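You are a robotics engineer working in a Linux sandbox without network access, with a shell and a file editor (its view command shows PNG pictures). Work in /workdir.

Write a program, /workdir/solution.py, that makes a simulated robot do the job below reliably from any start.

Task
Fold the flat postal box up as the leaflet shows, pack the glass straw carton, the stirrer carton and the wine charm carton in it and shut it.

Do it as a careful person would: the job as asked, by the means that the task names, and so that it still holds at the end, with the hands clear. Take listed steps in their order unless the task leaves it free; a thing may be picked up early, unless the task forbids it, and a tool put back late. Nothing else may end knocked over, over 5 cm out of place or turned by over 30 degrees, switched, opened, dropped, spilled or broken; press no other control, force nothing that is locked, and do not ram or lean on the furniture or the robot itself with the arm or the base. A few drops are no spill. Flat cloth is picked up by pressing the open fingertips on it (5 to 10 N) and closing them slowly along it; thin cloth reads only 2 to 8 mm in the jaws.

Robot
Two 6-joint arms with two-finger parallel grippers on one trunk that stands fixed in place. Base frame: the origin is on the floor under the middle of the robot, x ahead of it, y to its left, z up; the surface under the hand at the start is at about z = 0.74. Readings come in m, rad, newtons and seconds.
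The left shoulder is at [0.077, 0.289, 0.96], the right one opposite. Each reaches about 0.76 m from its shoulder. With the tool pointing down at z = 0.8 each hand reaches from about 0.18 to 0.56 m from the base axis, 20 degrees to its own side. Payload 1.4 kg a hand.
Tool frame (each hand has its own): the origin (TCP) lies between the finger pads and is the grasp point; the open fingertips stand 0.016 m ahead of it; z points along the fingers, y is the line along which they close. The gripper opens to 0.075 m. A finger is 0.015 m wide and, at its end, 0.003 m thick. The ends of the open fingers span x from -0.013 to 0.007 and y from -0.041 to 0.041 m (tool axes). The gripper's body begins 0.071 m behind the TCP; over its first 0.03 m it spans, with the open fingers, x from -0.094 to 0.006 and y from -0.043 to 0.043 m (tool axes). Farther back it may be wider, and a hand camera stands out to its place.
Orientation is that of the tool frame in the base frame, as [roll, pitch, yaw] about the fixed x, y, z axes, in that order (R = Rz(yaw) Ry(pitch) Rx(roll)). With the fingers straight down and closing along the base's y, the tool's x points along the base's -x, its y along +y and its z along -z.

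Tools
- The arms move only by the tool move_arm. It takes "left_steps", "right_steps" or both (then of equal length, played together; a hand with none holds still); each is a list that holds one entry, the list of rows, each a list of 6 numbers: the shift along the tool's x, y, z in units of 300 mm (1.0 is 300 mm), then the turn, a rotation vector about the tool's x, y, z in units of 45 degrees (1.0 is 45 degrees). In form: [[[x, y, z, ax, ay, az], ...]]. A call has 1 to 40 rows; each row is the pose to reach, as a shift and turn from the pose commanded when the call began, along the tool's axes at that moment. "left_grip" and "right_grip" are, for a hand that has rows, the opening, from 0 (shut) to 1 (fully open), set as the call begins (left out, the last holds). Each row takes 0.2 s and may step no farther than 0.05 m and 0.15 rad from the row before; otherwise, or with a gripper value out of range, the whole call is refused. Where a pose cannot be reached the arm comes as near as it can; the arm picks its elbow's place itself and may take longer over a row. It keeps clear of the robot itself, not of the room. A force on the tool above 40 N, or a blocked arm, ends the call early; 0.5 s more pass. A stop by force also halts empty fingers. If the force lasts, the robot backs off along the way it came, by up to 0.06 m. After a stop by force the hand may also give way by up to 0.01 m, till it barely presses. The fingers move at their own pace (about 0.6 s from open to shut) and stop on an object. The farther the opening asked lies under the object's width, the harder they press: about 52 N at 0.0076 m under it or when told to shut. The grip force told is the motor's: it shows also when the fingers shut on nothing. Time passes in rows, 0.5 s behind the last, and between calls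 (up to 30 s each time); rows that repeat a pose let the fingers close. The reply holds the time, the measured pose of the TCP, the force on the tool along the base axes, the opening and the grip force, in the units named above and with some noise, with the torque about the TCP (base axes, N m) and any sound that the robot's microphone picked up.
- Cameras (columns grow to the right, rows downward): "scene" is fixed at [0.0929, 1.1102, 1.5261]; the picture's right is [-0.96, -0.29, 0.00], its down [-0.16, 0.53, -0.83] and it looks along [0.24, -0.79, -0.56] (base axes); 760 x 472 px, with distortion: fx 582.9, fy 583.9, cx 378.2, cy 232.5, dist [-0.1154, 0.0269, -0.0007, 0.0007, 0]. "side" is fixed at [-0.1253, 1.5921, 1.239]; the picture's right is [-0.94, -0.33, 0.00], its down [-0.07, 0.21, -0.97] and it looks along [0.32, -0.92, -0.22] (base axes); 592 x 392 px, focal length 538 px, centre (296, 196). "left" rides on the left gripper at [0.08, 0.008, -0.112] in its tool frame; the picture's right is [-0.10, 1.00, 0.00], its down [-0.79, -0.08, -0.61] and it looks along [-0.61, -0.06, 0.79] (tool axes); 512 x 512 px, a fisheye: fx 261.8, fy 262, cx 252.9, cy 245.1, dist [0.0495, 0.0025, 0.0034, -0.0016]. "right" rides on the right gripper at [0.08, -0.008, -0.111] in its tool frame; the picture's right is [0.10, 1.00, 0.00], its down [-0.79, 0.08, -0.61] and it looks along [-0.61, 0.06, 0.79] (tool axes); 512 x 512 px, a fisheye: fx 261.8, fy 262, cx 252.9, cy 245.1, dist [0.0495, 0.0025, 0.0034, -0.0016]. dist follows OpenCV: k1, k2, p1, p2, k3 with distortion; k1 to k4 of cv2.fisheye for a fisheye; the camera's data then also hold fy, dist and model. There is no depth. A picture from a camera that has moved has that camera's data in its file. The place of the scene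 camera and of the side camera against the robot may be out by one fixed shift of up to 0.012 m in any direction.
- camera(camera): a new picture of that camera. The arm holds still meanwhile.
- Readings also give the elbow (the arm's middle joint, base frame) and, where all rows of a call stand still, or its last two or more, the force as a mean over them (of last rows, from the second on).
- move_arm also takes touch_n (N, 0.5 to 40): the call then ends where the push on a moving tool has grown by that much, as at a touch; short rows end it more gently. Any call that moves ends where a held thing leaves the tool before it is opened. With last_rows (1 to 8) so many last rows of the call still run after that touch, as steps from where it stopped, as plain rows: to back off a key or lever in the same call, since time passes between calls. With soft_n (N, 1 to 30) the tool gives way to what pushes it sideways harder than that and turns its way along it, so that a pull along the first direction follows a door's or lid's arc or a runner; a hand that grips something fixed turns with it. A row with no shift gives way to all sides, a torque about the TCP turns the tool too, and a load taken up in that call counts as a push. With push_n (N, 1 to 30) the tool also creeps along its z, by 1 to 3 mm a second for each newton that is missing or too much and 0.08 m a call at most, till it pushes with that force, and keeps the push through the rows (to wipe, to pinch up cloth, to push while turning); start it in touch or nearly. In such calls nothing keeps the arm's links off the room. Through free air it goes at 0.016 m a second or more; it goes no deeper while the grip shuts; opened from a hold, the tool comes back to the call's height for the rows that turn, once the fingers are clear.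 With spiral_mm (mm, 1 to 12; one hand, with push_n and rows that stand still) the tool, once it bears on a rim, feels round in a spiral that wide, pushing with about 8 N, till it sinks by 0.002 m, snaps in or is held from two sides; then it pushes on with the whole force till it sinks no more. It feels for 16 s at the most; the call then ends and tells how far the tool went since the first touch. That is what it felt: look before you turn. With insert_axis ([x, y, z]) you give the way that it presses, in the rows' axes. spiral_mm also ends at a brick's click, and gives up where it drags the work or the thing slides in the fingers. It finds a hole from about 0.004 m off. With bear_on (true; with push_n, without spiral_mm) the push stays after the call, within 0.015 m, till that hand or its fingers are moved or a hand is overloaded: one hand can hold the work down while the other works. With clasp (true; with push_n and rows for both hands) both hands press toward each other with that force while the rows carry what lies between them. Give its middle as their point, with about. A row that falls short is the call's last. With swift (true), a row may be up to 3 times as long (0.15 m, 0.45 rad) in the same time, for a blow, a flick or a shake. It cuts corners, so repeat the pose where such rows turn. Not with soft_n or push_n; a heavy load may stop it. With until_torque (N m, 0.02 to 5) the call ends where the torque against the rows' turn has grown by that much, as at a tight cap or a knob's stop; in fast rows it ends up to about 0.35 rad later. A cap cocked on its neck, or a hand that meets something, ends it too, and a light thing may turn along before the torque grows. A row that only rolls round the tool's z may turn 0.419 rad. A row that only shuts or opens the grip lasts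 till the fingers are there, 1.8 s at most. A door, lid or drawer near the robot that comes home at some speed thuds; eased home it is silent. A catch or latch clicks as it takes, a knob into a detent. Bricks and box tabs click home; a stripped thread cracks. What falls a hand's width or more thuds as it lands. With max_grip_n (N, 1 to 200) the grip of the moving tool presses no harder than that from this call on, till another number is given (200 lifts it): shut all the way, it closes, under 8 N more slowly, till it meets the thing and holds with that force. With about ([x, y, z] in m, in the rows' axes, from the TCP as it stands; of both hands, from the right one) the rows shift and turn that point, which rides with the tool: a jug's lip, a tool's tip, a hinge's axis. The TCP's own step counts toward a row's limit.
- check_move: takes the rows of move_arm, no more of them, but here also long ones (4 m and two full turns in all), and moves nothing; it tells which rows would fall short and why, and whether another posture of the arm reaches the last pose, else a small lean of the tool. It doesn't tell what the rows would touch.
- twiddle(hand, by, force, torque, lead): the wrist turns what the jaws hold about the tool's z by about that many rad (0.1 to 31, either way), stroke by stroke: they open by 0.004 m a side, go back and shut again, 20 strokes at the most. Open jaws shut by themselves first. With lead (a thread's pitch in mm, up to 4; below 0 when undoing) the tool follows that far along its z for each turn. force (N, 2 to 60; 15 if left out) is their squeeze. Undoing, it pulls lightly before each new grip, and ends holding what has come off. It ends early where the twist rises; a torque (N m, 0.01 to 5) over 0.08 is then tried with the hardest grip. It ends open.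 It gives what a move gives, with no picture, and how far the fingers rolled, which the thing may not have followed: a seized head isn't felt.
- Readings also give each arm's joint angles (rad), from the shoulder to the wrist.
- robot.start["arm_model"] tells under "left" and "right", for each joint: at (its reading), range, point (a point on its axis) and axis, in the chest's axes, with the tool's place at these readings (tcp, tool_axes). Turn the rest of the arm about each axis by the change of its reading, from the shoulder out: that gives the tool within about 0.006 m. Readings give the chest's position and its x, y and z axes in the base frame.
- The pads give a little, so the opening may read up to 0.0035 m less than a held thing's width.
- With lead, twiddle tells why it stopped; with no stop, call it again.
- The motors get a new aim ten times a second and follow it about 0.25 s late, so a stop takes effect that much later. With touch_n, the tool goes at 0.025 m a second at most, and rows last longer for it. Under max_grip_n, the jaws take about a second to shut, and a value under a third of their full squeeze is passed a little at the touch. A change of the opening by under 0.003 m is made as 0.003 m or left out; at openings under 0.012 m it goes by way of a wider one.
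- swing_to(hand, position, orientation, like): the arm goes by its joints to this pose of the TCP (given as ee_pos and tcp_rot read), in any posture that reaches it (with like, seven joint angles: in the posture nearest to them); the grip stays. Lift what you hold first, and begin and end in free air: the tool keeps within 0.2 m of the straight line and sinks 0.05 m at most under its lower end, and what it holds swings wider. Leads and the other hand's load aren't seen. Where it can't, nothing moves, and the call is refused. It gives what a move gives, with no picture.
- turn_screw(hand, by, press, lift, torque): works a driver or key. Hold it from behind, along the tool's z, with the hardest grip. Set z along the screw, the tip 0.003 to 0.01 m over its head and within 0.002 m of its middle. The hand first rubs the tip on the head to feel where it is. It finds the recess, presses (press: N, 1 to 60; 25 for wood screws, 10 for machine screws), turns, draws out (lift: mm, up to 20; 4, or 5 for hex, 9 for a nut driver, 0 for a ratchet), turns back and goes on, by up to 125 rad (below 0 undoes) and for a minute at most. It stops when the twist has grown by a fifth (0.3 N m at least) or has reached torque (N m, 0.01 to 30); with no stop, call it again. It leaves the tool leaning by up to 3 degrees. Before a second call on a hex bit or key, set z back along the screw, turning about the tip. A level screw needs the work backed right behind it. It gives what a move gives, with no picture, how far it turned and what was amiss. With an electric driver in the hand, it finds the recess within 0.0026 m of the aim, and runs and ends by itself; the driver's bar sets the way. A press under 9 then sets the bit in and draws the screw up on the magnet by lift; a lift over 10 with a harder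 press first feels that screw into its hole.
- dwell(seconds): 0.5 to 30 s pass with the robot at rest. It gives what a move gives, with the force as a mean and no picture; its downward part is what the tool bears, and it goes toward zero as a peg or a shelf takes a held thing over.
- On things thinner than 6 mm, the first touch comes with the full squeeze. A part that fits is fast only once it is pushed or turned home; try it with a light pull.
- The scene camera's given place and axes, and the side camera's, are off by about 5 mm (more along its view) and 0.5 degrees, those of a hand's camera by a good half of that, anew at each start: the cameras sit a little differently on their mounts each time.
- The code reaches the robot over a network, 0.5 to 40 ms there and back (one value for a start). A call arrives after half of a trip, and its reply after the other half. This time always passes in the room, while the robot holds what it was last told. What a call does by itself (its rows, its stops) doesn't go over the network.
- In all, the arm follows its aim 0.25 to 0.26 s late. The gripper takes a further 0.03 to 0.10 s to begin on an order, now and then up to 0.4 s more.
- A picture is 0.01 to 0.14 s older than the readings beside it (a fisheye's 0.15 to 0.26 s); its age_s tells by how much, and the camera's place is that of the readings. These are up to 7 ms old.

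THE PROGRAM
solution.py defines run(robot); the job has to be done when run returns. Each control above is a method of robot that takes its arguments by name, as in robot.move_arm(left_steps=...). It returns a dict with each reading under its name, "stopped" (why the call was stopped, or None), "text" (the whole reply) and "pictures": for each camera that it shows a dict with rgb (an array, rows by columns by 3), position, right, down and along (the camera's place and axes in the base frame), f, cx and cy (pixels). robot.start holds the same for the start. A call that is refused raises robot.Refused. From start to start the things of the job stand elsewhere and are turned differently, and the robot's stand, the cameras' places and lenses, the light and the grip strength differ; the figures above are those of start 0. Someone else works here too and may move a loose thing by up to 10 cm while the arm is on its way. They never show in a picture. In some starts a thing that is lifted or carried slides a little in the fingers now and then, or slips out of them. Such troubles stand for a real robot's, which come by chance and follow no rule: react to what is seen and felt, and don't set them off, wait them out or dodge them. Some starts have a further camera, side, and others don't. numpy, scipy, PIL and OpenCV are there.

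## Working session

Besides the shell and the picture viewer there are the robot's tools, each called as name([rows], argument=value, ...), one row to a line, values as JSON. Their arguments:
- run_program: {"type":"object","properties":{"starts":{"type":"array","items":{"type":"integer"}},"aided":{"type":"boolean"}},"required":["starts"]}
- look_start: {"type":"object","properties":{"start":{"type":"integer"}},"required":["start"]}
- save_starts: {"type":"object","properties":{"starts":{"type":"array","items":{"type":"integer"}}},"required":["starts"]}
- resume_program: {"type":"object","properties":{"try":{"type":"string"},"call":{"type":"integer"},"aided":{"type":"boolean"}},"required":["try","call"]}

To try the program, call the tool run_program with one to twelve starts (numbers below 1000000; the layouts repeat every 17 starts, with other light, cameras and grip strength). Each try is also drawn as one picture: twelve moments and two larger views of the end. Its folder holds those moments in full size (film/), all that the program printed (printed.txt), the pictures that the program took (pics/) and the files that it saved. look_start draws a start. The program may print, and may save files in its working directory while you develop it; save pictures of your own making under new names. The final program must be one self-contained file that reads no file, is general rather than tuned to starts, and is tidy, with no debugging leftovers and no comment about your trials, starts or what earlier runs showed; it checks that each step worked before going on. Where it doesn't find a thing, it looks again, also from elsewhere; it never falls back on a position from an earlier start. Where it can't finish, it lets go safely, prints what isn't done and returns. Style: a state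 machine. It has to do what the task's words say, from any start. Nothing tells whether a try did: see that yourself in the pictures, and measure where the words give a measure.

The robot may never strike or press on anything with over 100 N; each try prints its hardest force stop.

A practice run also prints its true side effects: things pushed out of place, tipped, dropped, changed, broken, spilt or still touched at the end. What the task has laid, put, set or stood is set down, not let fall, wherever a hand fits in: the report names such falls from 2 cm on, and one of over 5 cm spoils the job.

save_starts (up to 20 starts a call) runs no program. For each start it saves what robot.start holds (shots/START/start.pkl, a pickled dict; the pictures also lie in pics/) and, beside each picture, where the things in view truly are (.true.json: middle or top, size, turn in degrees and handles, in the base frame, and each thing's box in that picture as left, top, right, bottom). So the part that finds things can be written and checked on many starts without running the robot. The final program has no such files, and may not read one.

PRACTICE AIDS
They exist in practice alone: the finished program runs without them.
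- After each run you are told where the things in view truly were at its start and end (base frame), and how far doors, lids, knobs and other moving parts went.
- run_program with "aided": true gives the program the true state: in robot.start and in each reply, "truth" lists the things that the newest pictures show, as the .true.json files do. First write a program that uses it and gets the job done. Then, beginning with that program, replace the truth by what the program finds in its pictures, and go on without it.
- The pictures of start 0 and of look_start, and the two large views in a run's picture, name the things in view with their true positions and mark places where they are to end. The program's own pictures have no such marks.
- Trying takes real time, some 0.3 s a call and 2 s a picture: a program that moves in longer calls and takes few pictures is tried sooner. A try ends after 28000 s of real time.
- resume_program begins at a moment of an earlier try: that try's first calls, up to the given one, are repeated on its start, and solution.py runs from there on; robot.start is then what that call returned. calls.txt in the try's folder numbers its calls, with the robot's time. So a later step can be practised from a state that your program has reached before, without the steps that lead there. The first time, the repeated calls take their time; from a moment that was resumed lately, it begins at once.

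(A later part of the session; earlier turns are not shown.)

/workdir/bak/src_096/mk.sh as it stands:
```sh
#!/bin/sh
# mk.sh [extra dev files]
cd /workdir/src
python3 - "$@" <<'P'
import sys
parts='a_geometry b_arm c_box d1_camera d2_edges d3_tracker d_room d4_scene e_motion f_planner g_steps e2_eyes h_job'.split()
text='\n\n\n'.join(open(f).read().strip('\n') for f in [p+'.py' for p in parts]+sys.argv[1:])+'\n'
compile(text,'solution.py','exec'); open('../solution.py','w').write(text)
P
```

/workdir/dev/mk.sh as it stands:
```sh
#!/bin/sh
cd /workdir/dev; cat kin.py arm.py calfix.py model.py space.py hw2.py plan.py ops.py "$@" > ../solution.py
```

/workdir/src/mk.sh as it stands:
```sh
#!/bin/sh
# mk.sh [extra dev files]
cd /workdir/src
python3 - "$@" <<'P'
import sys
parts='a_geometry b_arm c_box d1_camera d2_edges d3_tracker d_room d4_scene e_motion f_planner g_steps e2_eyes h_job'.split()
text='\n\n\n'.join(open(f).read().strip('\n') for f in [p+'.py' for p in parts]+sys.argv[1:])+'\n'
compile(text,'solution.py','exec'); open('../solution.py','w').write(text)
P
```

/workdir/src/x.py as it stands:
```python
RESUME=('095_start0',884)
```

```bash
cd /workdir/src; cat d3_tracker.py aid.py truth.py lg.py ld.py
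```

```text
# ======================================================================== tracking the box
# One state holds the box's place, its angles, the faults of both arms, and a picture's own error of pose.

PLACE, ANGLES, WOBBLE = slice(0, 3), slice(3, 17), slice(53, 59)
FAULTS = {'left': slice(17, 35), 'right': slice(35, 53)}
ANGLE = {name: 3 + number for number, name in enumerate(HINGES)}
CARRIES = np.array([[name in with_children(parent) for parent in ['floor'] * 3 + HINGES] for name in PANELS])
RANGES = {'top': (-4, 190, 2), 'back': (-2, 96, 1), 'lid': (-12, 100, 1), 'flap': (-4, 112, 2),
          **dict.fromkeys(EARS, (-60, 135, 2))}
HAND_WOBBLE, FIXED_WOBBLE = np.repeat([0.0005, 0.002], 3), np.repeat([0.009, 0.009], 3)
DRIFT = np.r_[[0.4] * 3, [1] * 3, [0.4] * 3, np.zeros(9)] * 1e-3
ROUGHLY = (0.022, 0.022, 6)
FAIR_QUALITY = 0.3

Match = namedtuple('Match', 'view pose belief support amount')


class Belief(namedtuple('Belief', 'state covariance')):
    def loosened(self, index, spread):
        extra = np.zeros(len(self.state))
        extra[index] = np.square(spread)
        return Belief(self.state, self.covariance + np.diag(extra))

    def reset(self, index, value, spread):
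        state, covariance = self.state.copy(), self.covariance.copy()
        state[index], covariance[index], covariance[:, index] = value, 0, 0
        return Belief(state, covariance).loosened(index, spread)


def angles_in(state):
    return dict(zip(HINGES, state[ANGLES]))


def poses_in(state):
    return on_table(state[PLACE]) @ panel_poses(angles_in(state))


def camera_pose(view, state):
    correction = view.arm.camera_correction(state[FAULTS[view.name]]) if view.arm else np.eye(4)
    return correction @ view.given @ nudge(state[WOBBLE])


def bent(name, angle):
    """The angles for a hinge. The narrow top of the front wall cannot be seen apart from the inner wall."""
    top = min(0.7 * angle, 82)
    return {'top': top, 'inner': angle - top} if name == 'top' else {name: angle}


def peaks(offsets, odds, window):
    """For each piece, the offset and height of its best peak within about that window."""
    rows = np.arange(len(odds))
    best = (odds - 0.5 * (offsets / window) ** 2)[:, 1:-1].argmax(1) + 1
    for _ in range(3):
        best = np.clip(best + np.argmax([odds[rows, best + k] - 1e-6 * k * k for k in (-1, 0, 1)], 0) - 1,
                       1, len(offsets) - 2)
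    before, top, after = (odds[rows, best + k] for k in (-1, 0, 1))
    return offsets[best] + np.clip((before - after) / np.minimum(before - 2 * top + after, -1e-6) / 2, -1, 1), top


def support(*matches):
    return sum(match.support for match in matches)


def quality(*matches):
    """The mean log odds of the pieces that were in view, drawn toward 0 where these are few."""
    return support(*matches) / (sum(match.amount for match in matches) + 20)


class Tracker:
    """Fits the model of the box to the edges in pictures, and learns the arms' faults as it does so.

    `doubts` holds the expected angles of the hinges that have to be seen anew,
    and `views` what has been seen since the box was last handled.
    """

    def __init__(self, arms):
        self.arms, self.doubts, self.views, self.lost = arms, {}, [], False
        spread = np.r_[np.ones(3), np.full(14, 0.15), FAULT_SPREAD, FAULT_SPREAD, np.ones(6)]
        self.belief = Belief(np.r_[np.zeros(17), USUAL_FAULTS, USUAL_FAULTS, np.zeros(6)], np.diag(spread ** 2))
        self.usual_quality = defaultdict(lambda: 2 * FAIR_QUALITY)
        self.random = np.random.default_rng(0)

    # ---- what the hands have done

    def put(self, place):
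        self.belief, self.views = self.belief.reset(PLACE, place, [0.006, 0.006, 2]), []

    def assume(self, angles, spread=3):
        for name, angle in angles.items():
            self.belief = self.belief.reset(ANGLE[name], angle, spread)

    def expect(self, angles):
        """The box has been handled, and these hinges should have come to rest at about these angles."""
        raised = [ANGLE[name] for name, angle in angles_in(self.belief.state).items() if abs(angle) > 3]
        self.belief, self.views = self.belief.loosened(PLACE, [0.004, 0.004, 1]).loosened(raised, 1.5), []
        self.doubts.update(angles)
        for name, angle in angles.items():
            self.assume(bent(name, angle))

    # ---- one view

    def twists(self, view, state):
        """For each part of the state, how it moves the panels that it carries, or the world before the camera."""
        twists = np.zeros((len(state), 6))
        twists[0, :3], twists[1, :3] = X, Y
        for index, (panel, matrix) in enumerate(zip(PANELS.values(), poses_in(state)), 2):
            point, axis = (panel.crease, panel.axis) if panel.parent else (NOTHING, UP)
            turn = np.radians(matrix[:3, :3] @ axis)
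            twists[index] = np.r_[cross(apply(matrix, point), turn), turn]
        back = inverse(camera_pose(view, state))
        for index in np.r_[FAULTS.get(view.name, WOBBLE), WOBBLE]:
            change = camera_pose(view, state + np.eye(len(state))[index] * 1e-6) @ back
            twists[index] = -1e6 * change[[0, 1, 2, 2, 0, 1], [3, 3, 3, 1, 2, 0]]
        return twists

    def edges(self, view, state, twists):
        """The edges of all panels whose angle is not in doubt, and how they move with the state."""
        unsure = CARRIES[:, [ANGLE[name] for name in self.doubts]].any(1)
        edges = Edges(view.moved_to(camera_pose(view, state)), poses_in(state)[None], ~unsure[PIECES.panel])
        slopes = edges.levers() @ twists.T
        slopes[:, :ANGLES.stop] *= CARRIES[PIECES.panel[edges.piece]]
        return edges, slopes

    def climb(self, edges, slopes, reach):
        """Among steps of about 1 along each column of `slopes`, the one that brings the pieces on the most edges."""
        odds, rows = edges.odds(np.arange(-reach, reach + 1)), np.arange(len(slopes))
        mean, root = np.zeros(slopes.shape[1]), np.eye(slopes.shape[1])
        for _ in range(5):
            steps = mean + self.random.standard_normal((500, len(mean))) @ root.T
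            blurred = tolerant(odds, max(0.25 * np.median(norm(slopes @ root)), 0.8))
            columns = np.clip(np.rint(steps @ slopes.T).astype(int) + reach, 0, 2 * reach)
            best = steps[np.argsort(0.5 * dot(steps, steps) - 0.5 * blurred[rows, columns] @ edges.weight)[:40]]
            mean, root = best[:12].mean(0), np.linalg.cholesky(0.8 * np.cov(best.T) + 0.08 * root @ root.T)
        return mean

    def match(self, view, belief):
        """The belief that comes of fitting a view, beside what was believed before."""
        state, covariance = belief.reset(WOBBLE, 0, HAND_WOBBLE if view.arm else FIXED_WOBBLE)
        root, twists, step = np.linalg.cholesky(covariance), self.twists(view, state), np.zeros(len(state))
        for share in (1, 0.35, 0.12):
            edges, slopes = self.edges(view, state + root @ step, twists)
            slopes = (slopes @ root * share) * (edges.weight > 0)[:, None]
            spread = np.percentile(np.r_[norm(slopes), 0], 90)
            if spread < 1.5:
                break
            main = np.linalg.eigh(slopes.T @ slopes)[1][:, -8:]
            step += main @ self.climb(edges, slopes @ main, int(min(3 * spread, 55)) + 2) * share
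        offsets = np.arange(-6., 7)
        for window in (2.5, 1.5, 1.2):
            edges, slopes = self.edges(view, state + root @ step, twists)
            slopes, (found, heights) = slopes @ root, peaks(offsets, edges.odds(offsets), window)
            wanted = found + slopes @ step
            for _ in range(4):
                weights = edges.weight * np.clip(heights / 2, 0, 1) / (1 + ((wanted - slopes @ step) / window) ** 2) ** 2
                information = np.eye(len(root)) + slopes.T @ (slopes * weights[:, None])
                step = np.linalg.solve(information, slopes.T @ (weights * wanted))
        belief = Belief(state + root @ step, root @ np.linalg.solve(information, root.T))
        edges, _ = self.edges(view, belief.state, twists)
        return Match(view, edges.view.pose, belief, edges.score().sum(), edges.weight.sum())

    def accept(self, match):
        self.belief, match.view.pose = match.belief, match.pose
        self.views.append(match.view)
        self.usual_quality[match.view.name] += 0.2 * (quality(match) - self.usual_quality[match.view.name])
        for hand, arm in self.arms.items():
            arm.faults = self.belief.state[FAULTS[hand]]

    def follow(self, view):
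        """Take in a hand's view; returns whether it shows the box about where it was thought to be."""
        belief = self.belief.loosened(FAULTS[view.name], DRIFT)
        match, shifted = self.match(view, belief), self.match(view, belief.loosened(PLACE, ROUGHLY))
        if shifted.support > 1.15 * match.support + 10:
            match, self.views = shifted, []
        if quality(match) < max(FAIR_QUALITY, 0.45 * self.usual_quality[view.name]):
            return False
        self.accept(match)
        return True

    # ---- several views

    def places_of_card(self, views, count):
        """The places at which the box would cover the most of what has the colour of card."""
        cells = np.argwhere(BLANK[::30, ::30] >= 0) * 30
        flat = np.c_[cells / 1000 - 0.35, np.zeros(len(cells))]
        card = apply(panel_poses(angles_in(self.belief.state))[BLANK[tuple(cells.T)]], flat[:, None])[:, 0]
        wood = np.mgrid[-0.3:0.4:0.025, -0.25:0.25:0.025, :1].reshape(3, -1).T
        wood = wood[np.abs(cdist(wood[:, :2], card[:, :2]).min(1) - 0.04) < 0.012]
        weights = np.r_[np.full(len(card), 1 / len(card)), np.full(len(wood), -1 / len(wood))]
        places = np.mgrid[0.24:0.66:0.02, -0.2:0.5:0.02, -180:180:10].reshape(3, -1).T
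        ratings = np.zeros(len(places))
        for view, some in product(views, np.array_split(np.arange(len(places)), 40)):
            pixels = view.project(apply(on_table(places[some]), np.vstack([card, wood])))
            ratings[some] += sample(view.cardness, pixels) @ weights
        for _ in range(count):
            place = places[ratings.argmax()]
            ratings[effort(place, places) < 0.042] = -np.inf
            yield place

    def chain(self, views, belief):
        """Matches of all the views, each of which builds on the better ones."""
        if not views:
            return []
        match = max((self.match(view, belief) for view in views), key=quality)
        others = [view for view in views if view is not match.view]
        return [match] + self.chain(others, match.belief if quality(match) > FAIR_QUALITY else belief)

    def adopt(self, matches):
        """Accept those of a chain that are good, if they are good enough to tell that this is the box."""
        if quality(matches[0]) < 2 * FAIR_QUALITY and quality(*matches) < FAIR_QUALITY:
            return False
        self.views, self.lost = [], False
        for match in matches:
            if quality(match) > FAIR_QUALITY:
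                self.accept(match)
            else:
                match.view.pose = camera_pose(match.view, self.belief.reset(WOBBLE, 0, 0).state)
        return True

    def search(self, views):
        """Look for the box all over the table; returns whether it was found."""
        beliefs = [self.belief.reset(PLACE, self.belief.state[PLACE], [0.005, 0.005, 1])]
        beliefs += [self.belief.reset(PLACE, place, ROUGHLY) for place in self.places_of_card(views, 14)]
        return self.adopt(max((self.chain(views, belief) for belief in beliefs), key=lambda chain: support(*chain)))

    def calibrate(self, views):
        """Work out the arms' faults anew, from views all round the box; returns whether they fit."""
        belief = self.belief.reset(PLACE, self.belief.state[PLACE], ROUGHLY)
        for index in FAULTS.values():
            belief = belief.reset(index, USUAL_FAULTS, FAULT_SPREAD)
        return self.adopt(self.chain(views, belief))

    def scan(self, name):
        """The likeliest angle of a hinge that is in doubt, and the chance that it lies within a few degrees."""
        carried, state = CARRIES[:, ANGLE[name]], self.belief.state
        loose = CARRIES[:, [ANGLE[other] for other in self.doubts if other != name and carried[NUMBER[other]]]].any(1)
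        loose = loose[np.where(PIECES.sort == FOLD, PIECES.parent, PIECES.panel)]
        tried = np.arange(*RANGES.get(name, (-4, 135, 2)))
        poses = on_table(state[PLACE]) @ [panel_poses({**angles_in(state), **bent(name, angle)}) for angle in tried]
        odds = np.log(0.01 + np.exp(-0.5 * ((tried - self.doubts[name]) / 5) ** 2))
        moving = carried[PIECES.panel] & ~((PIECES.panel == NUMBER[name]) & (PIECES.sort == FOLD))
        for view in self.views:
            edges = Edges(view, poses, moving)
            scores = 0.6 * edges.score()
            own, others = (np.bincount(edges.state, scores * (loose[edges.piece] == kind), len(tried))
                           for kind in (False, True))
            odds += np.logaddexp(own + np.logaddexp(others, 0), -3)
        chances = np.exp(odds - odds.max())
        near = np.abs(tried - tried[odds.argmax()]) < 5
        return np.average(tried[near], weights=chances[near]), chances[near].sum() / chances.sum()

    def resolve(self, least_chance):
        """Settle the doubts of which the views make sure enough, from the floor outward."""
        for name in HINGES:
            if name in self.doubts and PANELS[name].parent not in self.doubts:
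                angle, chance = self.scan(name)
                if chance >= least_chance:
                    self.assume(bent(name, angle), 2)
                    del self.doubts[name]
# ---- development only
import pickle,time,glob,traceback
np.set_printoptions(precision=3,suppress=True,linewidth=200)
LOG=open('log.txt','w'); EVENTS=[]; SNAPS={}
def log(*a): __builtins__['print'](*a,file=LOG,flush=True) if isinstance(__builtins__,dict) else __builtins__.print(*a,file=LOG,flush=True)
def print(*a): log(f'  !! [{SPY.calls}]',*a)
def short(angles,names=None): return ' '.join(f'{n}={a:.0f}' for n,a in angles.items() if (n in names if names is not None else abs(a)>0.6))
class Spy:
    def __init__(s,robot): s.robot,s.start,s.Refused=robot,robot.start,robot.Refused; s.calls=0; s.seen={}; s.rec=[]; s.note(robot.start,'start',{})
    def note(s,r,name,a):
        s.last=r; s.now={t['name']:t for t in r.get('truth') or []}; s.seen.update(s.now)
        if name not in ('start','camera'):
            A=JOB.scene.arms; s.rec.append(dict(call=s.calls,name=name,time=r['time'],angles=true_angles(s.now),place=true_place(s.now) if 'flat postal box' in s.now else None,box=JOB.scene.box,
              ways={h:vars(A[h].way) for h in SIDE},points={h:A[h].point for h in SIDE},r={k:v for k,v in r.items() if k not in('pictures','truth','text')},cartons={n:t for n,t in s.now.items() if 'carton' in n}))
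        for k in r:
            if k=='heard' or 'reach' in k or 'leant' in k or k=='stopped' and r[k]: log(f'   [{s.calls}] {k[:22]}: {str(r[k])[:110]}')
    def __getattr__(s,name):
        def call(**a):
            s.calls+=1; r=getattr(s.robot,name)(**a); s.note(r,name,a); return r
        return call
def plain(o):
    if isinstance(o,Room): return ('@','Room',dict(heights=o.heights,edge=o.edge))
    if isinstance(o,Tracker): return ('@','Tracker',dict(belief=tuple(o.belief),doubts=dict(o.doubts),usual=dict(o.usual_quality)))
    if isinstance(o,(Arm,Way,Scene,Carton)): return ('@',type(o).__name__,plain(vars(o)))
    if isinstance(o,View): return ('@','View',o.id)
    if isinstance(o,Load): return None
    if type(o) is dict: return {k:plain(v) for k,v in o.items()}
    if type(o) is list: return [plain(v) for v in o]
    return o
def revive(o):
    if type(o) is tuple and len(o)==3 and isinstance(o[0],str) and o[0]=='@':
        if o[1]=='Room': return Room(**o[2])
        if o[1]=='Tracker': return o[2]
        x=object.__new__(globals()[o[1]]); vars(x).update(revive(o[2])); return x
    if type(o) is dict: return {k:revive(v) for k,v in o.items()}
    if type(o) is list: return [revive(v) for v in o]
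    return o
def spy_on(cls,name,before=None,after=None):
    f=getattr(cls,name)
    def g(self,*a,**k):
        if before: before(self,*a,**k)
        r=f(self,*a,**k)
        if after: after(self,r,*a,**k)
        return r
    g.__name__=name; setattr(cls,name,g)
def viewed(view,r,camera,picture,arms):
    p=dict(picture); p['rgb']=cv2.imencode('.png',np.ascontiguousarray(p['rgb'][...,::-1]))[1]; view.id=sum(e[0]=='see' for e in EVENTS)
    EVENTS.append(('see',camera,p,dict(call=SPY.calls,truth=dict(SPY.now),seen=dict(SPY.seen),arms={h:{k:v for k,v in vars(a).items() if k!='way'} for h,a in arms.items()},carried=bool(JOB.scene.carried))))
spy_on(View,'__init__',after=viewed)
DEPTH=[0]
def recorded(cls,name):
    f=getattr(cls,name)
    def g(self,*a):
        if not DEPTH[0]: EVENTS.append(('call',name,plain([JOB.scene.cartons.index(x) if isinstance(x,Carton) else x for x in a])))
        DEPTH[0]+=1
        try: return f(self,*a)
        finally: DEPTH[0]-=1
    setattr(cls,name,g)
for _n in 'put assume expect follow search calibrate resolve'.split(): recorded(Tracker,_n)
for _n in 'find furnish see_grip'.split(): recorded(Scene,_n)
def place_error():
    if 'flat postal box' not in SPY.seen: return ''
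    d=place_of(JOB.scene.box)-true_place(SPY.seen); return 'err %.0f %.0f %.1f'%(d[0]*1e3,d[1]*1e3,wrap(d[2]))
QS=[]
spy_on(Tracker,'accept',lambda t,m:QS.append(m.view.name[0]+'%.1f'%quality(m)))
def qs(): s=' '.join(QS); QS.clear(); return s
spy_on(Tracker,'follow',after=lambda t,r,v:r or log(f'   [{SPY.calls}] view {v.id} {v.name} does not fit'))
spy_on(Tracker,'search',after=lambda t,r,v:log(f'   [{SPY.calls}] search',r,qs(),place_error()))
spy_on(Tracker,'calibrate',after=lambda t,r,v:log(f'   [{SPY.calls}] calibrate',r,len(v),qs(),place_error()))
def found(scene,r,c,views):
    T=SPY.seen.get(c.name)
    if not r or len(views)==1: log(f'   [{SPY.calls}] {c.name[:7]}',r,'' if not r or not T or 'yaw' not in T else 'err %s %.0f tilt %.0f'%(np.round((apply(c.pose,UP*c.size[2]/2)-T['centre'])*1e3),(azimuth(c.pose[:3,0])-T['yaw']+90)%180-90,T['tilt']))
spy_on(Scene,'find',after=found)
spy_on(Carton,'shows_at',after=lambda c,r,*a:r or log(f'   [{SPY.calls}] {c.name[:7]} does not show'))
GRIP=[0]
spy_on(Scene,'see_grip',lambda s,v:GRIP.__setitem__(0,s.carried.grip),lambda s,r,v:log('   grip slid',np.round((s.carried.grip.point-GRIP[0].point)*1e3,1),np.round(np.degrees(rotation_vector(s.carried.grip.axes@GRIP[0].axes.T)),1)))
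def planned(job,plan,make):
    R=job.scene.box[:3,:3]; z=lambda st:next(iter(st.path(job.scene).values()))[0].way.axes[:,2]@R
    HEAD.append(f'plan {plan.score:.1f} {plan.worker.hand[0]} z{np.round(z(plan.worker),1)} at {np.round(place_of(job.scene.box),2)}')
def peak(first,names):
    return ' '.join(f"^{max([k['angles'][n] for k in SPY.rec if k['call']>first and n in k['angles']],default=-1):.0f}" for n in names)
MARK=[0]; HEAD=[]
def counted(job,what,most): MARK[0]=SPY.calls; log(f'[{SPY.calls}] t={job.hands.time:.0f} cpu={time.process_time():.0f} {what}')
def released(job,r,plan,expected):
    T=true_angles(SPY.seen); A=job.angles
    log('  ',' '.join(HEAD),'->',peak(MARK[0],expected),'|',' '.join(f'{n} {A[n]:.0f}/{T.get(n,np.nan):.0f}' for n in A if n in expected or abs(A[n]-T.get(n,A[n]))>7),'|',qs(),place_error()); HEAD.clear()
spy_on(Job,'prepare',after=planned); spy_on(Job,'count',counted); spy_on(Job,'release',after=released)
spy_on(Hands,'push_round',after=lambda h,r,*a,**k:r or log('  slipped',SPY.calls))
class Enough(BaseException): pass
def snap(name):
    def before(job):
        if SPY.calls not in SNAPS: SNAPS[SPY.calls]=dict(state=name,scene=plain(job.scene),tries=dict(job.tries),seen=dict(SPY.seen),heard=job.hands.heard)
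        if name==globals().get('UNTIL'): raise Enough
    return before
for _n in UNDONE: spy_on(Job,_n,snap(_n))
def run(robot):
    global SPY,JOB
    SPY=Spy(robot); JOB=job=Job(SPY)
    try:
        if 'RESUME' in globals():
            k=pickle.load(open(f'/workdir/runs/{RESUME[0]}/snaps.pkl','rb'))[RESUME[1]]; SPY.calls=RESUME[1]; SPY.seen={**k['seen'],**SPY.seen}; job.hands.heard=k['heard']
            old=vars(revive(k['scene'])); job.scene.arms.update(old.pop('arms')); t=old.pop('tracker'); vars(job.scene).update(old)
            for c in job.scene.cartons: c.berth=getattr(c,'berth',None)
            job.tracker.belief=Belief(*t['belief']); job.tracker.usual_quality.update(t['usual']); job.survey=getattr(job,k['state']); job.stage=job.survey; job.survey=lambda:job.stage
            EVENTS.append(('resume',k['scene']))
        experiment(job) if 'experiment' in globals() else job.run()
    except Enough: log('enough')
    except Exception: log(traceback.format_exc()[-900:])
    finally:
        log(f'end [{SPY.calls}] t={job.hands.time:.0f} cpu={time.process_time():.0f}',short(true_angles(SPY.seen)))
        for n,o in dict(events=EVENTS,snaps=SNAPS,rec=SPY.rec).items(): pickle.dump(o,open(n+'.pkl','wb'))
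# ---- development only: the true state
LONG={'front wall':'front','wall top':'top','inner wall':'inner','left side':'side_l','right side':'side_r','left front ear':'ear_lf','right front ear':'ear_rf','left back ear':'ear_lb','right back ear':'ear_rb','back wall':'back','lid':'lid','left lid wing':'wing_l','right lid wing':'wing_r','lid flap':'flap'}
def true_angles(T): return {LONG[n[16:]]:t['now'] for n,t in T.items() if 'now' in t and n[16:] in LONG}
def true_place(T):
    b=T['flat postal box']; P=[(0,0)];Q=[b['centre'][:2]]
    for n,p in {'left side':(0,0.1015),'right side':(0,-0.1015),'front wall':(-0.0766,0),'back wall':(0.0766,0)}.items():
        if 'flat postal box '+n in T: P.append(p);Q.append(T['flat postal box '+n]['pivot'][:2])
    P=np.array(P)@[1,1j];Q=np.array(Q)@[1,1j]; a=np.radians(b['yaw']+90)
    if len(P)>3: a=np.angle(((Q-Q.mean())*np.conj(P-P.mean())).sum())
    c=Q.mean()-np.exp(1j*a)*P.mean()
    return np.array([c.real,c.imag,np.degrees(a)])
def true_room(T,skip=()):
    cells=Room.cells(); taken=np.zeros(Room.SHAPE,bool); T=dict(T)
    if 'white order tray' not in T and 'stirrer carton' in T:
        C=[t for n,t in T.items() if 'carton' in n and 'size' in t]; T['white order tray']=dict(centre=np.mean([t['centre'] for t in C],0)-UP*0.007,yaw=C[0]['yaw'],size=[0.18,0.24,0.012])
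    for n,t in T.items():
        if ('carton' in n and 'size' in t or 'tray' in n) and n not in skip:
            taken|=(np.abs((cells-t['centre'])@about(UP,t['yaw']))<np.array(t['size'])/2+0.003).all(-1)
    return Room(taken,[0,0.22])
# compact log view: lg.py run [from-call] ; one line per step
import sys,re
run=sys.argv[1]; first=int(sys.argv[2]) if len(sys.argv)>2 else 0; last=int(sys.argv[3]) if len(sys.argv)>3 else 1e9
out=[];call=0
for l in open(f'/workdir/runs/{run}/log.txt'):
    l=l.rstrip(); m=re.search(r'^\s*(?:!! )?\[(\d+)\]',l)
    if m: call=int(m[1])
    if not first<=call<=last or 'held thing left' in l and 'row' in l and call<0: continue
    l=re.sub(r' t=\d+ cpu=\d+','',l) if not l.startswith('end') else l
    l=re.sub(r'z\[.*?\] ','',l); l=re.sub(r'\s+',' ',l).replace('stopped: stopped in ','').replace('; the commanded pose is now the measured one','')
    l=re.sub(r'\| ([lrs]\d\.\d ?)+',lambda m:'q'+min(re.findall(r'\d\.\d',m[0]))+' ',l)
    if l.startswith(' ') and out and '!!' not in l: out[-1]+=l
    else: out.append(l.strip())
print('\n'.join(o[:330] for o in out))
# offline: load the whole dev solution and revive a snapshot
import pickle,sys,time,os,glob
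os.chdir('/tmp')
for _f in 'a_geometry b_arm c_box d1_camera d2_edges d3_tracker d_room d4_scene e_motion f_planner g_steps e2_eyes h_job truth'.split(): exec(open(f'/workdir/src/{_f}.py').read())
np.set_printoptions(precision=3,suppress=True,linewidth=200)
_t=open('/workdir/src/aid.py').read(); exec(_t[_t.index('def revive'):_t.index('def spy_on')])
class Dummy:
    def __init__(s,run): s.start=pickle.load(open('/workdir/shots/0/start.pkl','rb'))
def snaps(run): return pickle.load(open(f'/workdir/runs/{run}/snaps.pkl','rb'))
def job_at(run,call):
    job=Job(Dummy(run)); k=snaps(run)[call]
    old=vars(revive(k['scene'])); job.scene.arms.update(old.pop('arms')); t=old.pop('tracker'); vars(job.scene).update(old)
    job.tracker.belief=Belief(*t['belief']); job.tracker.usual_quality.update(t['usual']); job.snap=k
    return job
def room_picture(scene,T=None,k=5):
    h=scene.room.heights; im=cv2.applyColorMap(np.uint8(np.clip(h/0.2,0,1)**0.5*255),cv2.COLORMAP_VIRIDIS)
    im=cv2.resize(im[::-1,::-1],None,fx=k,fy=k,interpolation=cv2.INTER_NEAREST)
    px=lambda p:tuple(np.int32([(170-(p[1]+0.8)/CELL)*k,(110-(p[0]+0.1)/CELL)*k]))
    for p,M in zip(PANELS.values(),scene.panels):
        Q=apply(M,np.c_[p.outline,np.zeros(len(p.outline))]); cv2.polylines(im,[np.array([px(q) for q in Q])],True,(255,255,255))
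    cv2.line(im,px([np.polyval(scene.room.edge,-0.7),-0.7]),px([np.polyval(scene.room.edge,0.8),0.8]),(0,0,255))
    for n,t in (T or {}).items():
        if 'size' in t and 'yaw' in t and 'postal' not in n:
            c=np.array([[-1,-1,0],[1,-1,0],[1,1,0],[-1,1,0]])*np.array(t['size'])/2@about(UP,t['yaw']).T+t['centre']
            cv2.polylines(im,[np.array([px(q) for q in c])],True,(0,128,255))
    return im
def grid(T,cols,name='a'):
    T=list(T)
    while len(T)%cols: T.append(T[0]*0)
    cv2.imwrite(f'/workdir/v/{name}.png',np.vstack([np.hstack(T[i:i+cols]) for i in range(0,len(T),cols)]))
```

```bash
cd /workdir/src; ./mk.sh truth.py aid.py x.py
```

```text
(no output)
```

resume_program(try="095_start0", call=884, aided=true)

```text
start 0: the program ran to its end; ended at 1600 s after 4 calls; force stops 0; side effects: none; picture: runs/099_start0/film.png
truly, at the start (base frame, m): flat postal box middle [0.393, 0.166, 0.741], turned -92.0 degrees; glass straw carton middle [0.25, -0.158, 0.753], turned 71.0 degrees; flat postal box inside top [0.395, 0.166, 0.743], turned -92.0 degrees; stirrer carton middle [0.319, -0.185, 0.753], turned 68.0 degrees; wine charm carton middle [0.387, -0.213, 0.754], turned 65.0 degrees; white order tray middle [0.319, -0.185, 0.746], turned 68.0 degrees; flat postal box front wall middle [0.29, 0.169, 0.741], turned to -0.0 degrees (shut 90.0, open 0.0); flat postal box wall top middle [0.26, 0.17, 0.741], turned to -0.0 degrees (shut 90.0, open 0.0); flat postal box right front ear middle [0.287, 0.041, 0.741], turned to -0.0 degrees (shut 90.0, open 0.0); flat postal box inner wall middle [0.231, 0.171, 0.741], turned to 0.0 degrees (shut 90.0, open 0.0); flat postal box right side middle [0.39,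 0.038, 0.741], turned to 0.0 degrees (shut 90.0, open 0.0); flat postal box left front ear middle [0.295, 0.297, 0.741], turned to -0.0 degrees (shut 90.0, open 0.0); flat postal box back wall middle [0.497, 0.162, 0.741], turned to -0.0 degrees (shut 90.0, open 0.0); flat postal box left side middle [0.397, 0.294, 0.741], turned to 0.0 degrees (shut 90.0, open 0.0); flat postal box right back ear middle [0.492, 0.035, 0.741], turned to 0.0 degrees (shut 90.0, open 0.0); flat postal box left back ear middle [0.5, 0.29, 0.741], turned to 0.0 degrees (shut 90.0, open 0.0)
truly, at the end (base frame, m): flat postal box middle [0.391, 0.14, 0.741], turned 2.0 degrees; glass straw carton middle [0.25, -0.158, 0.753], turned 71.0 degrees; flat postal box inside top [0.391, 0.141, 0.743], turned 2.0 degrees; stirrer carton middle [0.319, -0.185, 0.753], turned 68.0 degrees; wine charm carton middle [0.387, -0.213, 0.754], turned 65.0 degrees; white order tray middle [0.319, -0.185, 0.746], turned 68.0 degrees; flat postal box lid flap middle [0.381, 0.378, 0.861], turned to 79.3 degrees (shut 90.0, open 0.0); flat postal box left lid wing middle [0.29, 0.313, 0.823], turned to 100.1 degrees (shut 90.0, open 0.0); flat postal box lid middle [0.383, 0.324, 0.804], turned to 0.0 degrees (shut 90.0, open 0.0); flat postal box right lid wing middle [0.479, 0.321, 0.823], turned to 93.4 degrees (shut 90.0, open 0.0); flat postal box wall top middle [0.394, 0.066, 0.795], turned to 86.6 degrees (shut 90.0, open 0.0); flat postal box front wall middle [0.394, 0.063, 0.768], turned to 89.5 degrees (shut 90.0, open 0.0); flat postal box inner wall middle [0.394, 0.07, 0.769], turned to 92.6 degrees (shut 90.0, open 0.0); flat postal box left side middle [0.289, 0.135, 0.768], turned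 to 89.4 degrees (shut 90.0, open 0.0); flat postal box back wall middle [0.387, 0.239, 0.755], turned to 30.1 degrees (shut 90.0, open 0.0); flat postal box left back ear middle [0.316, 0.208, 0.768], turned to 94.3 degrees (shut 90.0, open 0.0)
truly, parts that move: flat postal box front wall turns from 90 (shut) to 0 (open) degrees: -0 at the start, -0 to 89.5 on the way, 89.5 at the end; flat postal box wall top turns from 90 (shut) to 0 (open) degrees: -0 at the start, -0 to 86.6 on the way, 86.6 at the end; flat postal box right front ear turns from 90 (shut) to 0 (open) degrees: -0 at the start, -0 to -0 on the way, -0 at the end; flat postal box inner wall turns from 90 (shut) to 0 (open) degrees: 0 at the start, 0 to 92.6 on the way, 92.6 at the end; flat postal box right side turns from 90 (shut) to 0 (open) degrees: 0 at the start, 0 to 91.1 on the way, 91.1 at the end; flat postal box left front ear turns from 90 (shut) to 0 (open) degrees: -0 at the start, -0 to -0 on the way, -0 at the end; flat postal box back wall turns from 90 (shut) to 0 (open) degrees: -0 at the start, -0 to 30.1 on the way, 30.1 at the end; flat postal box left side turns from 90 (shut) to 0 (open) degrees: 0 at the start, 0 to 89.4 on the way, 89.4 at the end
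```

```bash
cd /workdir; cat runs/099_start0/log.txt
```

```text
[884] t=1590 cpu=1 packing the glass straw carton
                             ~~~~~~~^^
  File "solution.py", line 2417, in run
    state = state()
  File "solution.py", line 2799, in g
    r=f(self,*a,**k)
  File "solution.py", line 2378, in pack
    self.pack_carton(carton)
    ~~~~~~~~~~~~~~~~^^^^^^^^
  File "solution.py", line 2675, in pack_carton
    self.pick(hand, carton, grip, opening)
    ~~~~~~~~~^^^^^^^^^^^^^^^^^^^^^^^^^^^^^
  File "solution.py", line 2686, in pick
    self.eyes.confirm_carton(hand, carton)
    ~~~~~~~~~~~~~~~~~~~~~~~~^^^^^^^^^^^^^^
  File "solution.py", line 2274, in confirm_carton
    if not self.scene.find(carton, views, 0.45) and not carton.shows_at(before, views[0], self.scene.panels):
           ~~~~~~~~~~~~~~~^^^^^^^^^^^^^^^^^^^^^
  File "solution.py", line 2800, in g
    if after: after(self,r,*a,**k)
              ~~~~~^^^^^^^^^^^^^^^
TypeError: found() takes 4 positional arguments but 5 were given

end [888] t=1600 cpu=1 front=90 top=87 ear_rf=90 inner=93 side_r=91 ear_lf=90 back=30 side_l=89 ear_rb=95 ear_lb=94 wing_l=100 flap=79 wing_r=93
```

```bash
cd /workdir/src; sed -i 's/^def found(scene,r,c,views):/def found(scene,r,c,views,*a):/' aid.py; ./mk.sh truth.py aid.py x.py; wc -l ../solution.py
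```

```text
2871 ../solution.py
```

resume_program(try="095_start0", call=884, aided=true)

```text
start 0: the program ran to its end; ended at 1759 s after 100 calls; force stops 0; side effects: none; picture: runs/100_start0/film.png
truly, at the start (base frame, m): flat postal box middle [0.393, 0.166, 0.741], turned -92.0 degrees; glass straw carton middle [0.25, -0.158, 0.753], turned 71.0 degrees; flat postal box inside top [0.395, 0.166, 0.743], turned -92.0 degrees; stirrer carton middle [0.319, -0.185, 0.753], turned 68.0 degrees; wine charm carton middle [0.387, -0.213, 0.754], turned 65.0 degrees; white order tray middle [0.319, -0.185, 0.746], turned 68.0 degrees; flat postal box front wall middle [0.29, 0.169, 0.741], turned to -0.0 degrees (shut 90.0, open 0.0); flat postal box wall top middle [0.26, 0.17, 0.741], turned to -0.0 degrees (shut 90.0, open 0.0); flat postal box right front ear middle [0.287, 0.041, 0.741], turned to -0.0 degrees (shut 90.0, open 0.0); flat postal box inner wall middle [0.231, 0.171, 0.741], turned to 0.0 degrees (shut 90.0, open 0.0); flat postal box right side middle [0.39, 0.038, 0.741], turned to 0.0 degrees (shut 90.0, open 0.0); flat postal box left front ear middle [0.295, 0.297, 0.741], turned to -0.0 degrees (shut 90.0, open 0.0); flat postal box back wall middle [0.497, 0.162, 0.741], turned to -0.0 degrees (shut 90.0, open 0.0); flat postal box left side middle [0.397, 0.294, 0.741], turned to 0.0 degrees (shut 90.0, open 0.0); flat postal box right back ear middle [0.492, 0.035, 0.741], turned to 0.0 degrees (shut 90.0, open 0.0); flat postal box left back ear middle [0.5, 0.29, 0.741], turned to 0.0 degrees (shut 90.0, open 0.0)
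truly, at the end (base frame, m): flat postal box middle [0.389, 0.139, 0.741], turned 2.0 degrees; glass straw carton middle [0.388, 0.143, 0.752], turned 93.0 degrees; flat postal box inside top [0.389, 0.141, 0.743], turned 2.0 degrees; stirrer carton middle [0.435, 0.142, 0.752], turned 88.0 degrees; wine charm carton middle [0.331, 0.14, 0.753], turned 92.0 degrees; white order tray middle [0.319, -0.185, 0.746], turned 68.0 degrees; flat postal box back wall middle [0.387, 0.216, 0.768], turned to 88.0 degrees (shut 90.0, open 0.0); flat postal box left back ear middle [0.315, 0.209, 0.768], turned to 91.7 degrees (shut 90.0, open 0.0); flat postal box lid middle [0.389, 0.146, 0.791], turned to 94.7 degrees (shut 90.0, open 0.0); flat postal box left lid wing middle [0.295, 0.141, 0.771], turned to 100.0 degrees (shut 90.0, open 0.0); flat postal box left side middle [0.287, 0.136, 0.768], turned to 89.8 degrees (shut 90.0, open 0.0); flat postal box wall top middle [0.391, 0.065, 0.795], turned to 86.6 degrees (shut 90.0, open 0.0); flat postal box right lid wing middle [0.485, 0.146, 0.771], turned to 93.4 degrees (shut 90.0, open 0.0); flat postal box right side middle [0.49, 0.142, 0.768], turned to 91.1 degrees (shut 90.0, open 0.0); flat postal box front wall middle [0.391, 0.062, 0.768], turned to 89.5 degrees (shut 90.0, open 0.0); flat postal box inner wall middle [0.391, 0.069, 0.769], turned to 92.6 degrees (shut 90.0, open 0.0)
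truly, parts that move: flat postal box front wall turns from 90 (shut) to 0 (open) degrees: -0 at the start, -0 to 89.7 on the way, 89.5 at the end; flat postal box wall top turns from 90 (shut) to 0 (open) degrees: -0 at the start, -0 to 86.6 on the way, 86.6 at the end; flat postal box right front ear turns from 90 (shut) to 0 (open) degrees: -0 at the start, -0 to -0 on the way, -0 at the end; flat postal box inner wall turns from 90 (shut) to 0 (open) degrees: 0 at the start, 0 to 92.7 on the way, 92.6 at the end; flat postal box right side turns from 90 (shut) to 0 (open) degrees: 0 at the start, 0 to 91.1 on the way, 91.1 at the end; flat postal box left front ear turns from 90 (shut) to 0 (open) degrees: -0 at the start, -0 to 90.1 on the way, 89.6 at the end; flat postal box back wall turns from 90 (shut) to 0 (open) degrees: -0 at the start, -0 to 90.6 on the way, 88 at the end; flat postal box left side turns from 90 (shut) to 0 (open) degrees: 0 at the start, 0 to 89.8 on the way, 89.8 at the end
```

```bash
cd /workdir; cat runs/100_start0/log.txt
```

```text
[884] t=1590 cpu=1 packing the glass straw carton
   [888] glass s True err [0. 0. 0.] 1 tilt 0
   grip slid [-6.2  0.   0. ] [0. 0. 0.]
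[902] t=1624 cpu=2 packing the stirrer carton
   [906] stirrer True err [1. 3. 0.] 1 tilt 0
   grip slid [0. 0. 0.] [0. 0. 0.]
[920] t=1657 cpu=2 packing the wine charm carton
   [924] wine ch True err [1. 3. 0.] 1 tilt 0
   grip slid [0. 0. 0.] [0. 0. 0.]
[940] t=1689 cpu=3 shutting the lid
   plan 1.6 r z[ 0.6  0.  -0.8] at [ 0.39  0.14 92.59] plan 1.0 r z[ 0.6  0.  -0.8] at [ 0.39  0.14 92.54] plan 1.3 r z[ 0.4  0.  -0.9] at [ 0.39  0.14 92.57] plan 1.7 l z[-0.5 -0.  -0.8] at [ 0.39  0.14 91.88] -> ^91 ^95 ^103 | ear_lf 97/90 inner 103/93 back 90/88 lid 89/95 flap 86/85 | r1.4 r1.6 r1.4 r1.4 r1.3 r1.4 r1.4 l0.8 l1.5 l1.7 err 0 4 0.2
end [984] t=1759 cpu=5 front=90 top=87 ear_rf=90 inner=93 side_r=91 ear_lf=90 back=88 side_l=90 ear_rb=92 ear_lb=92 wing_l=100 lid=95 flap=85 wing_r=93
```

View /workdir/runs/100_start0/film.png

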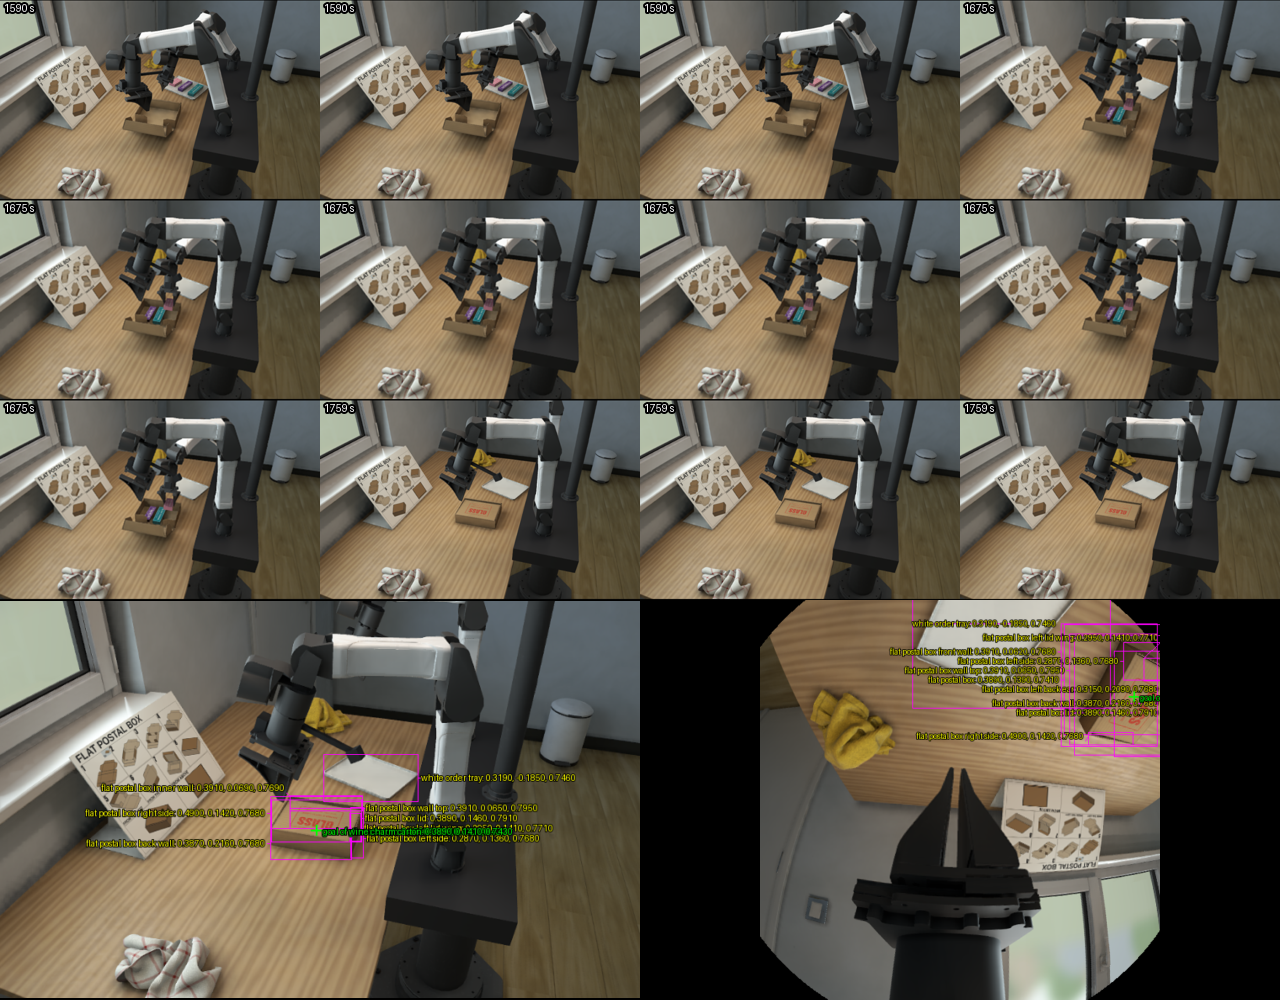

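```bash
cd /workdir/src; echo > x.py; ./mk.sh truth.py aid.py x.py
```

```text
(no output)
```

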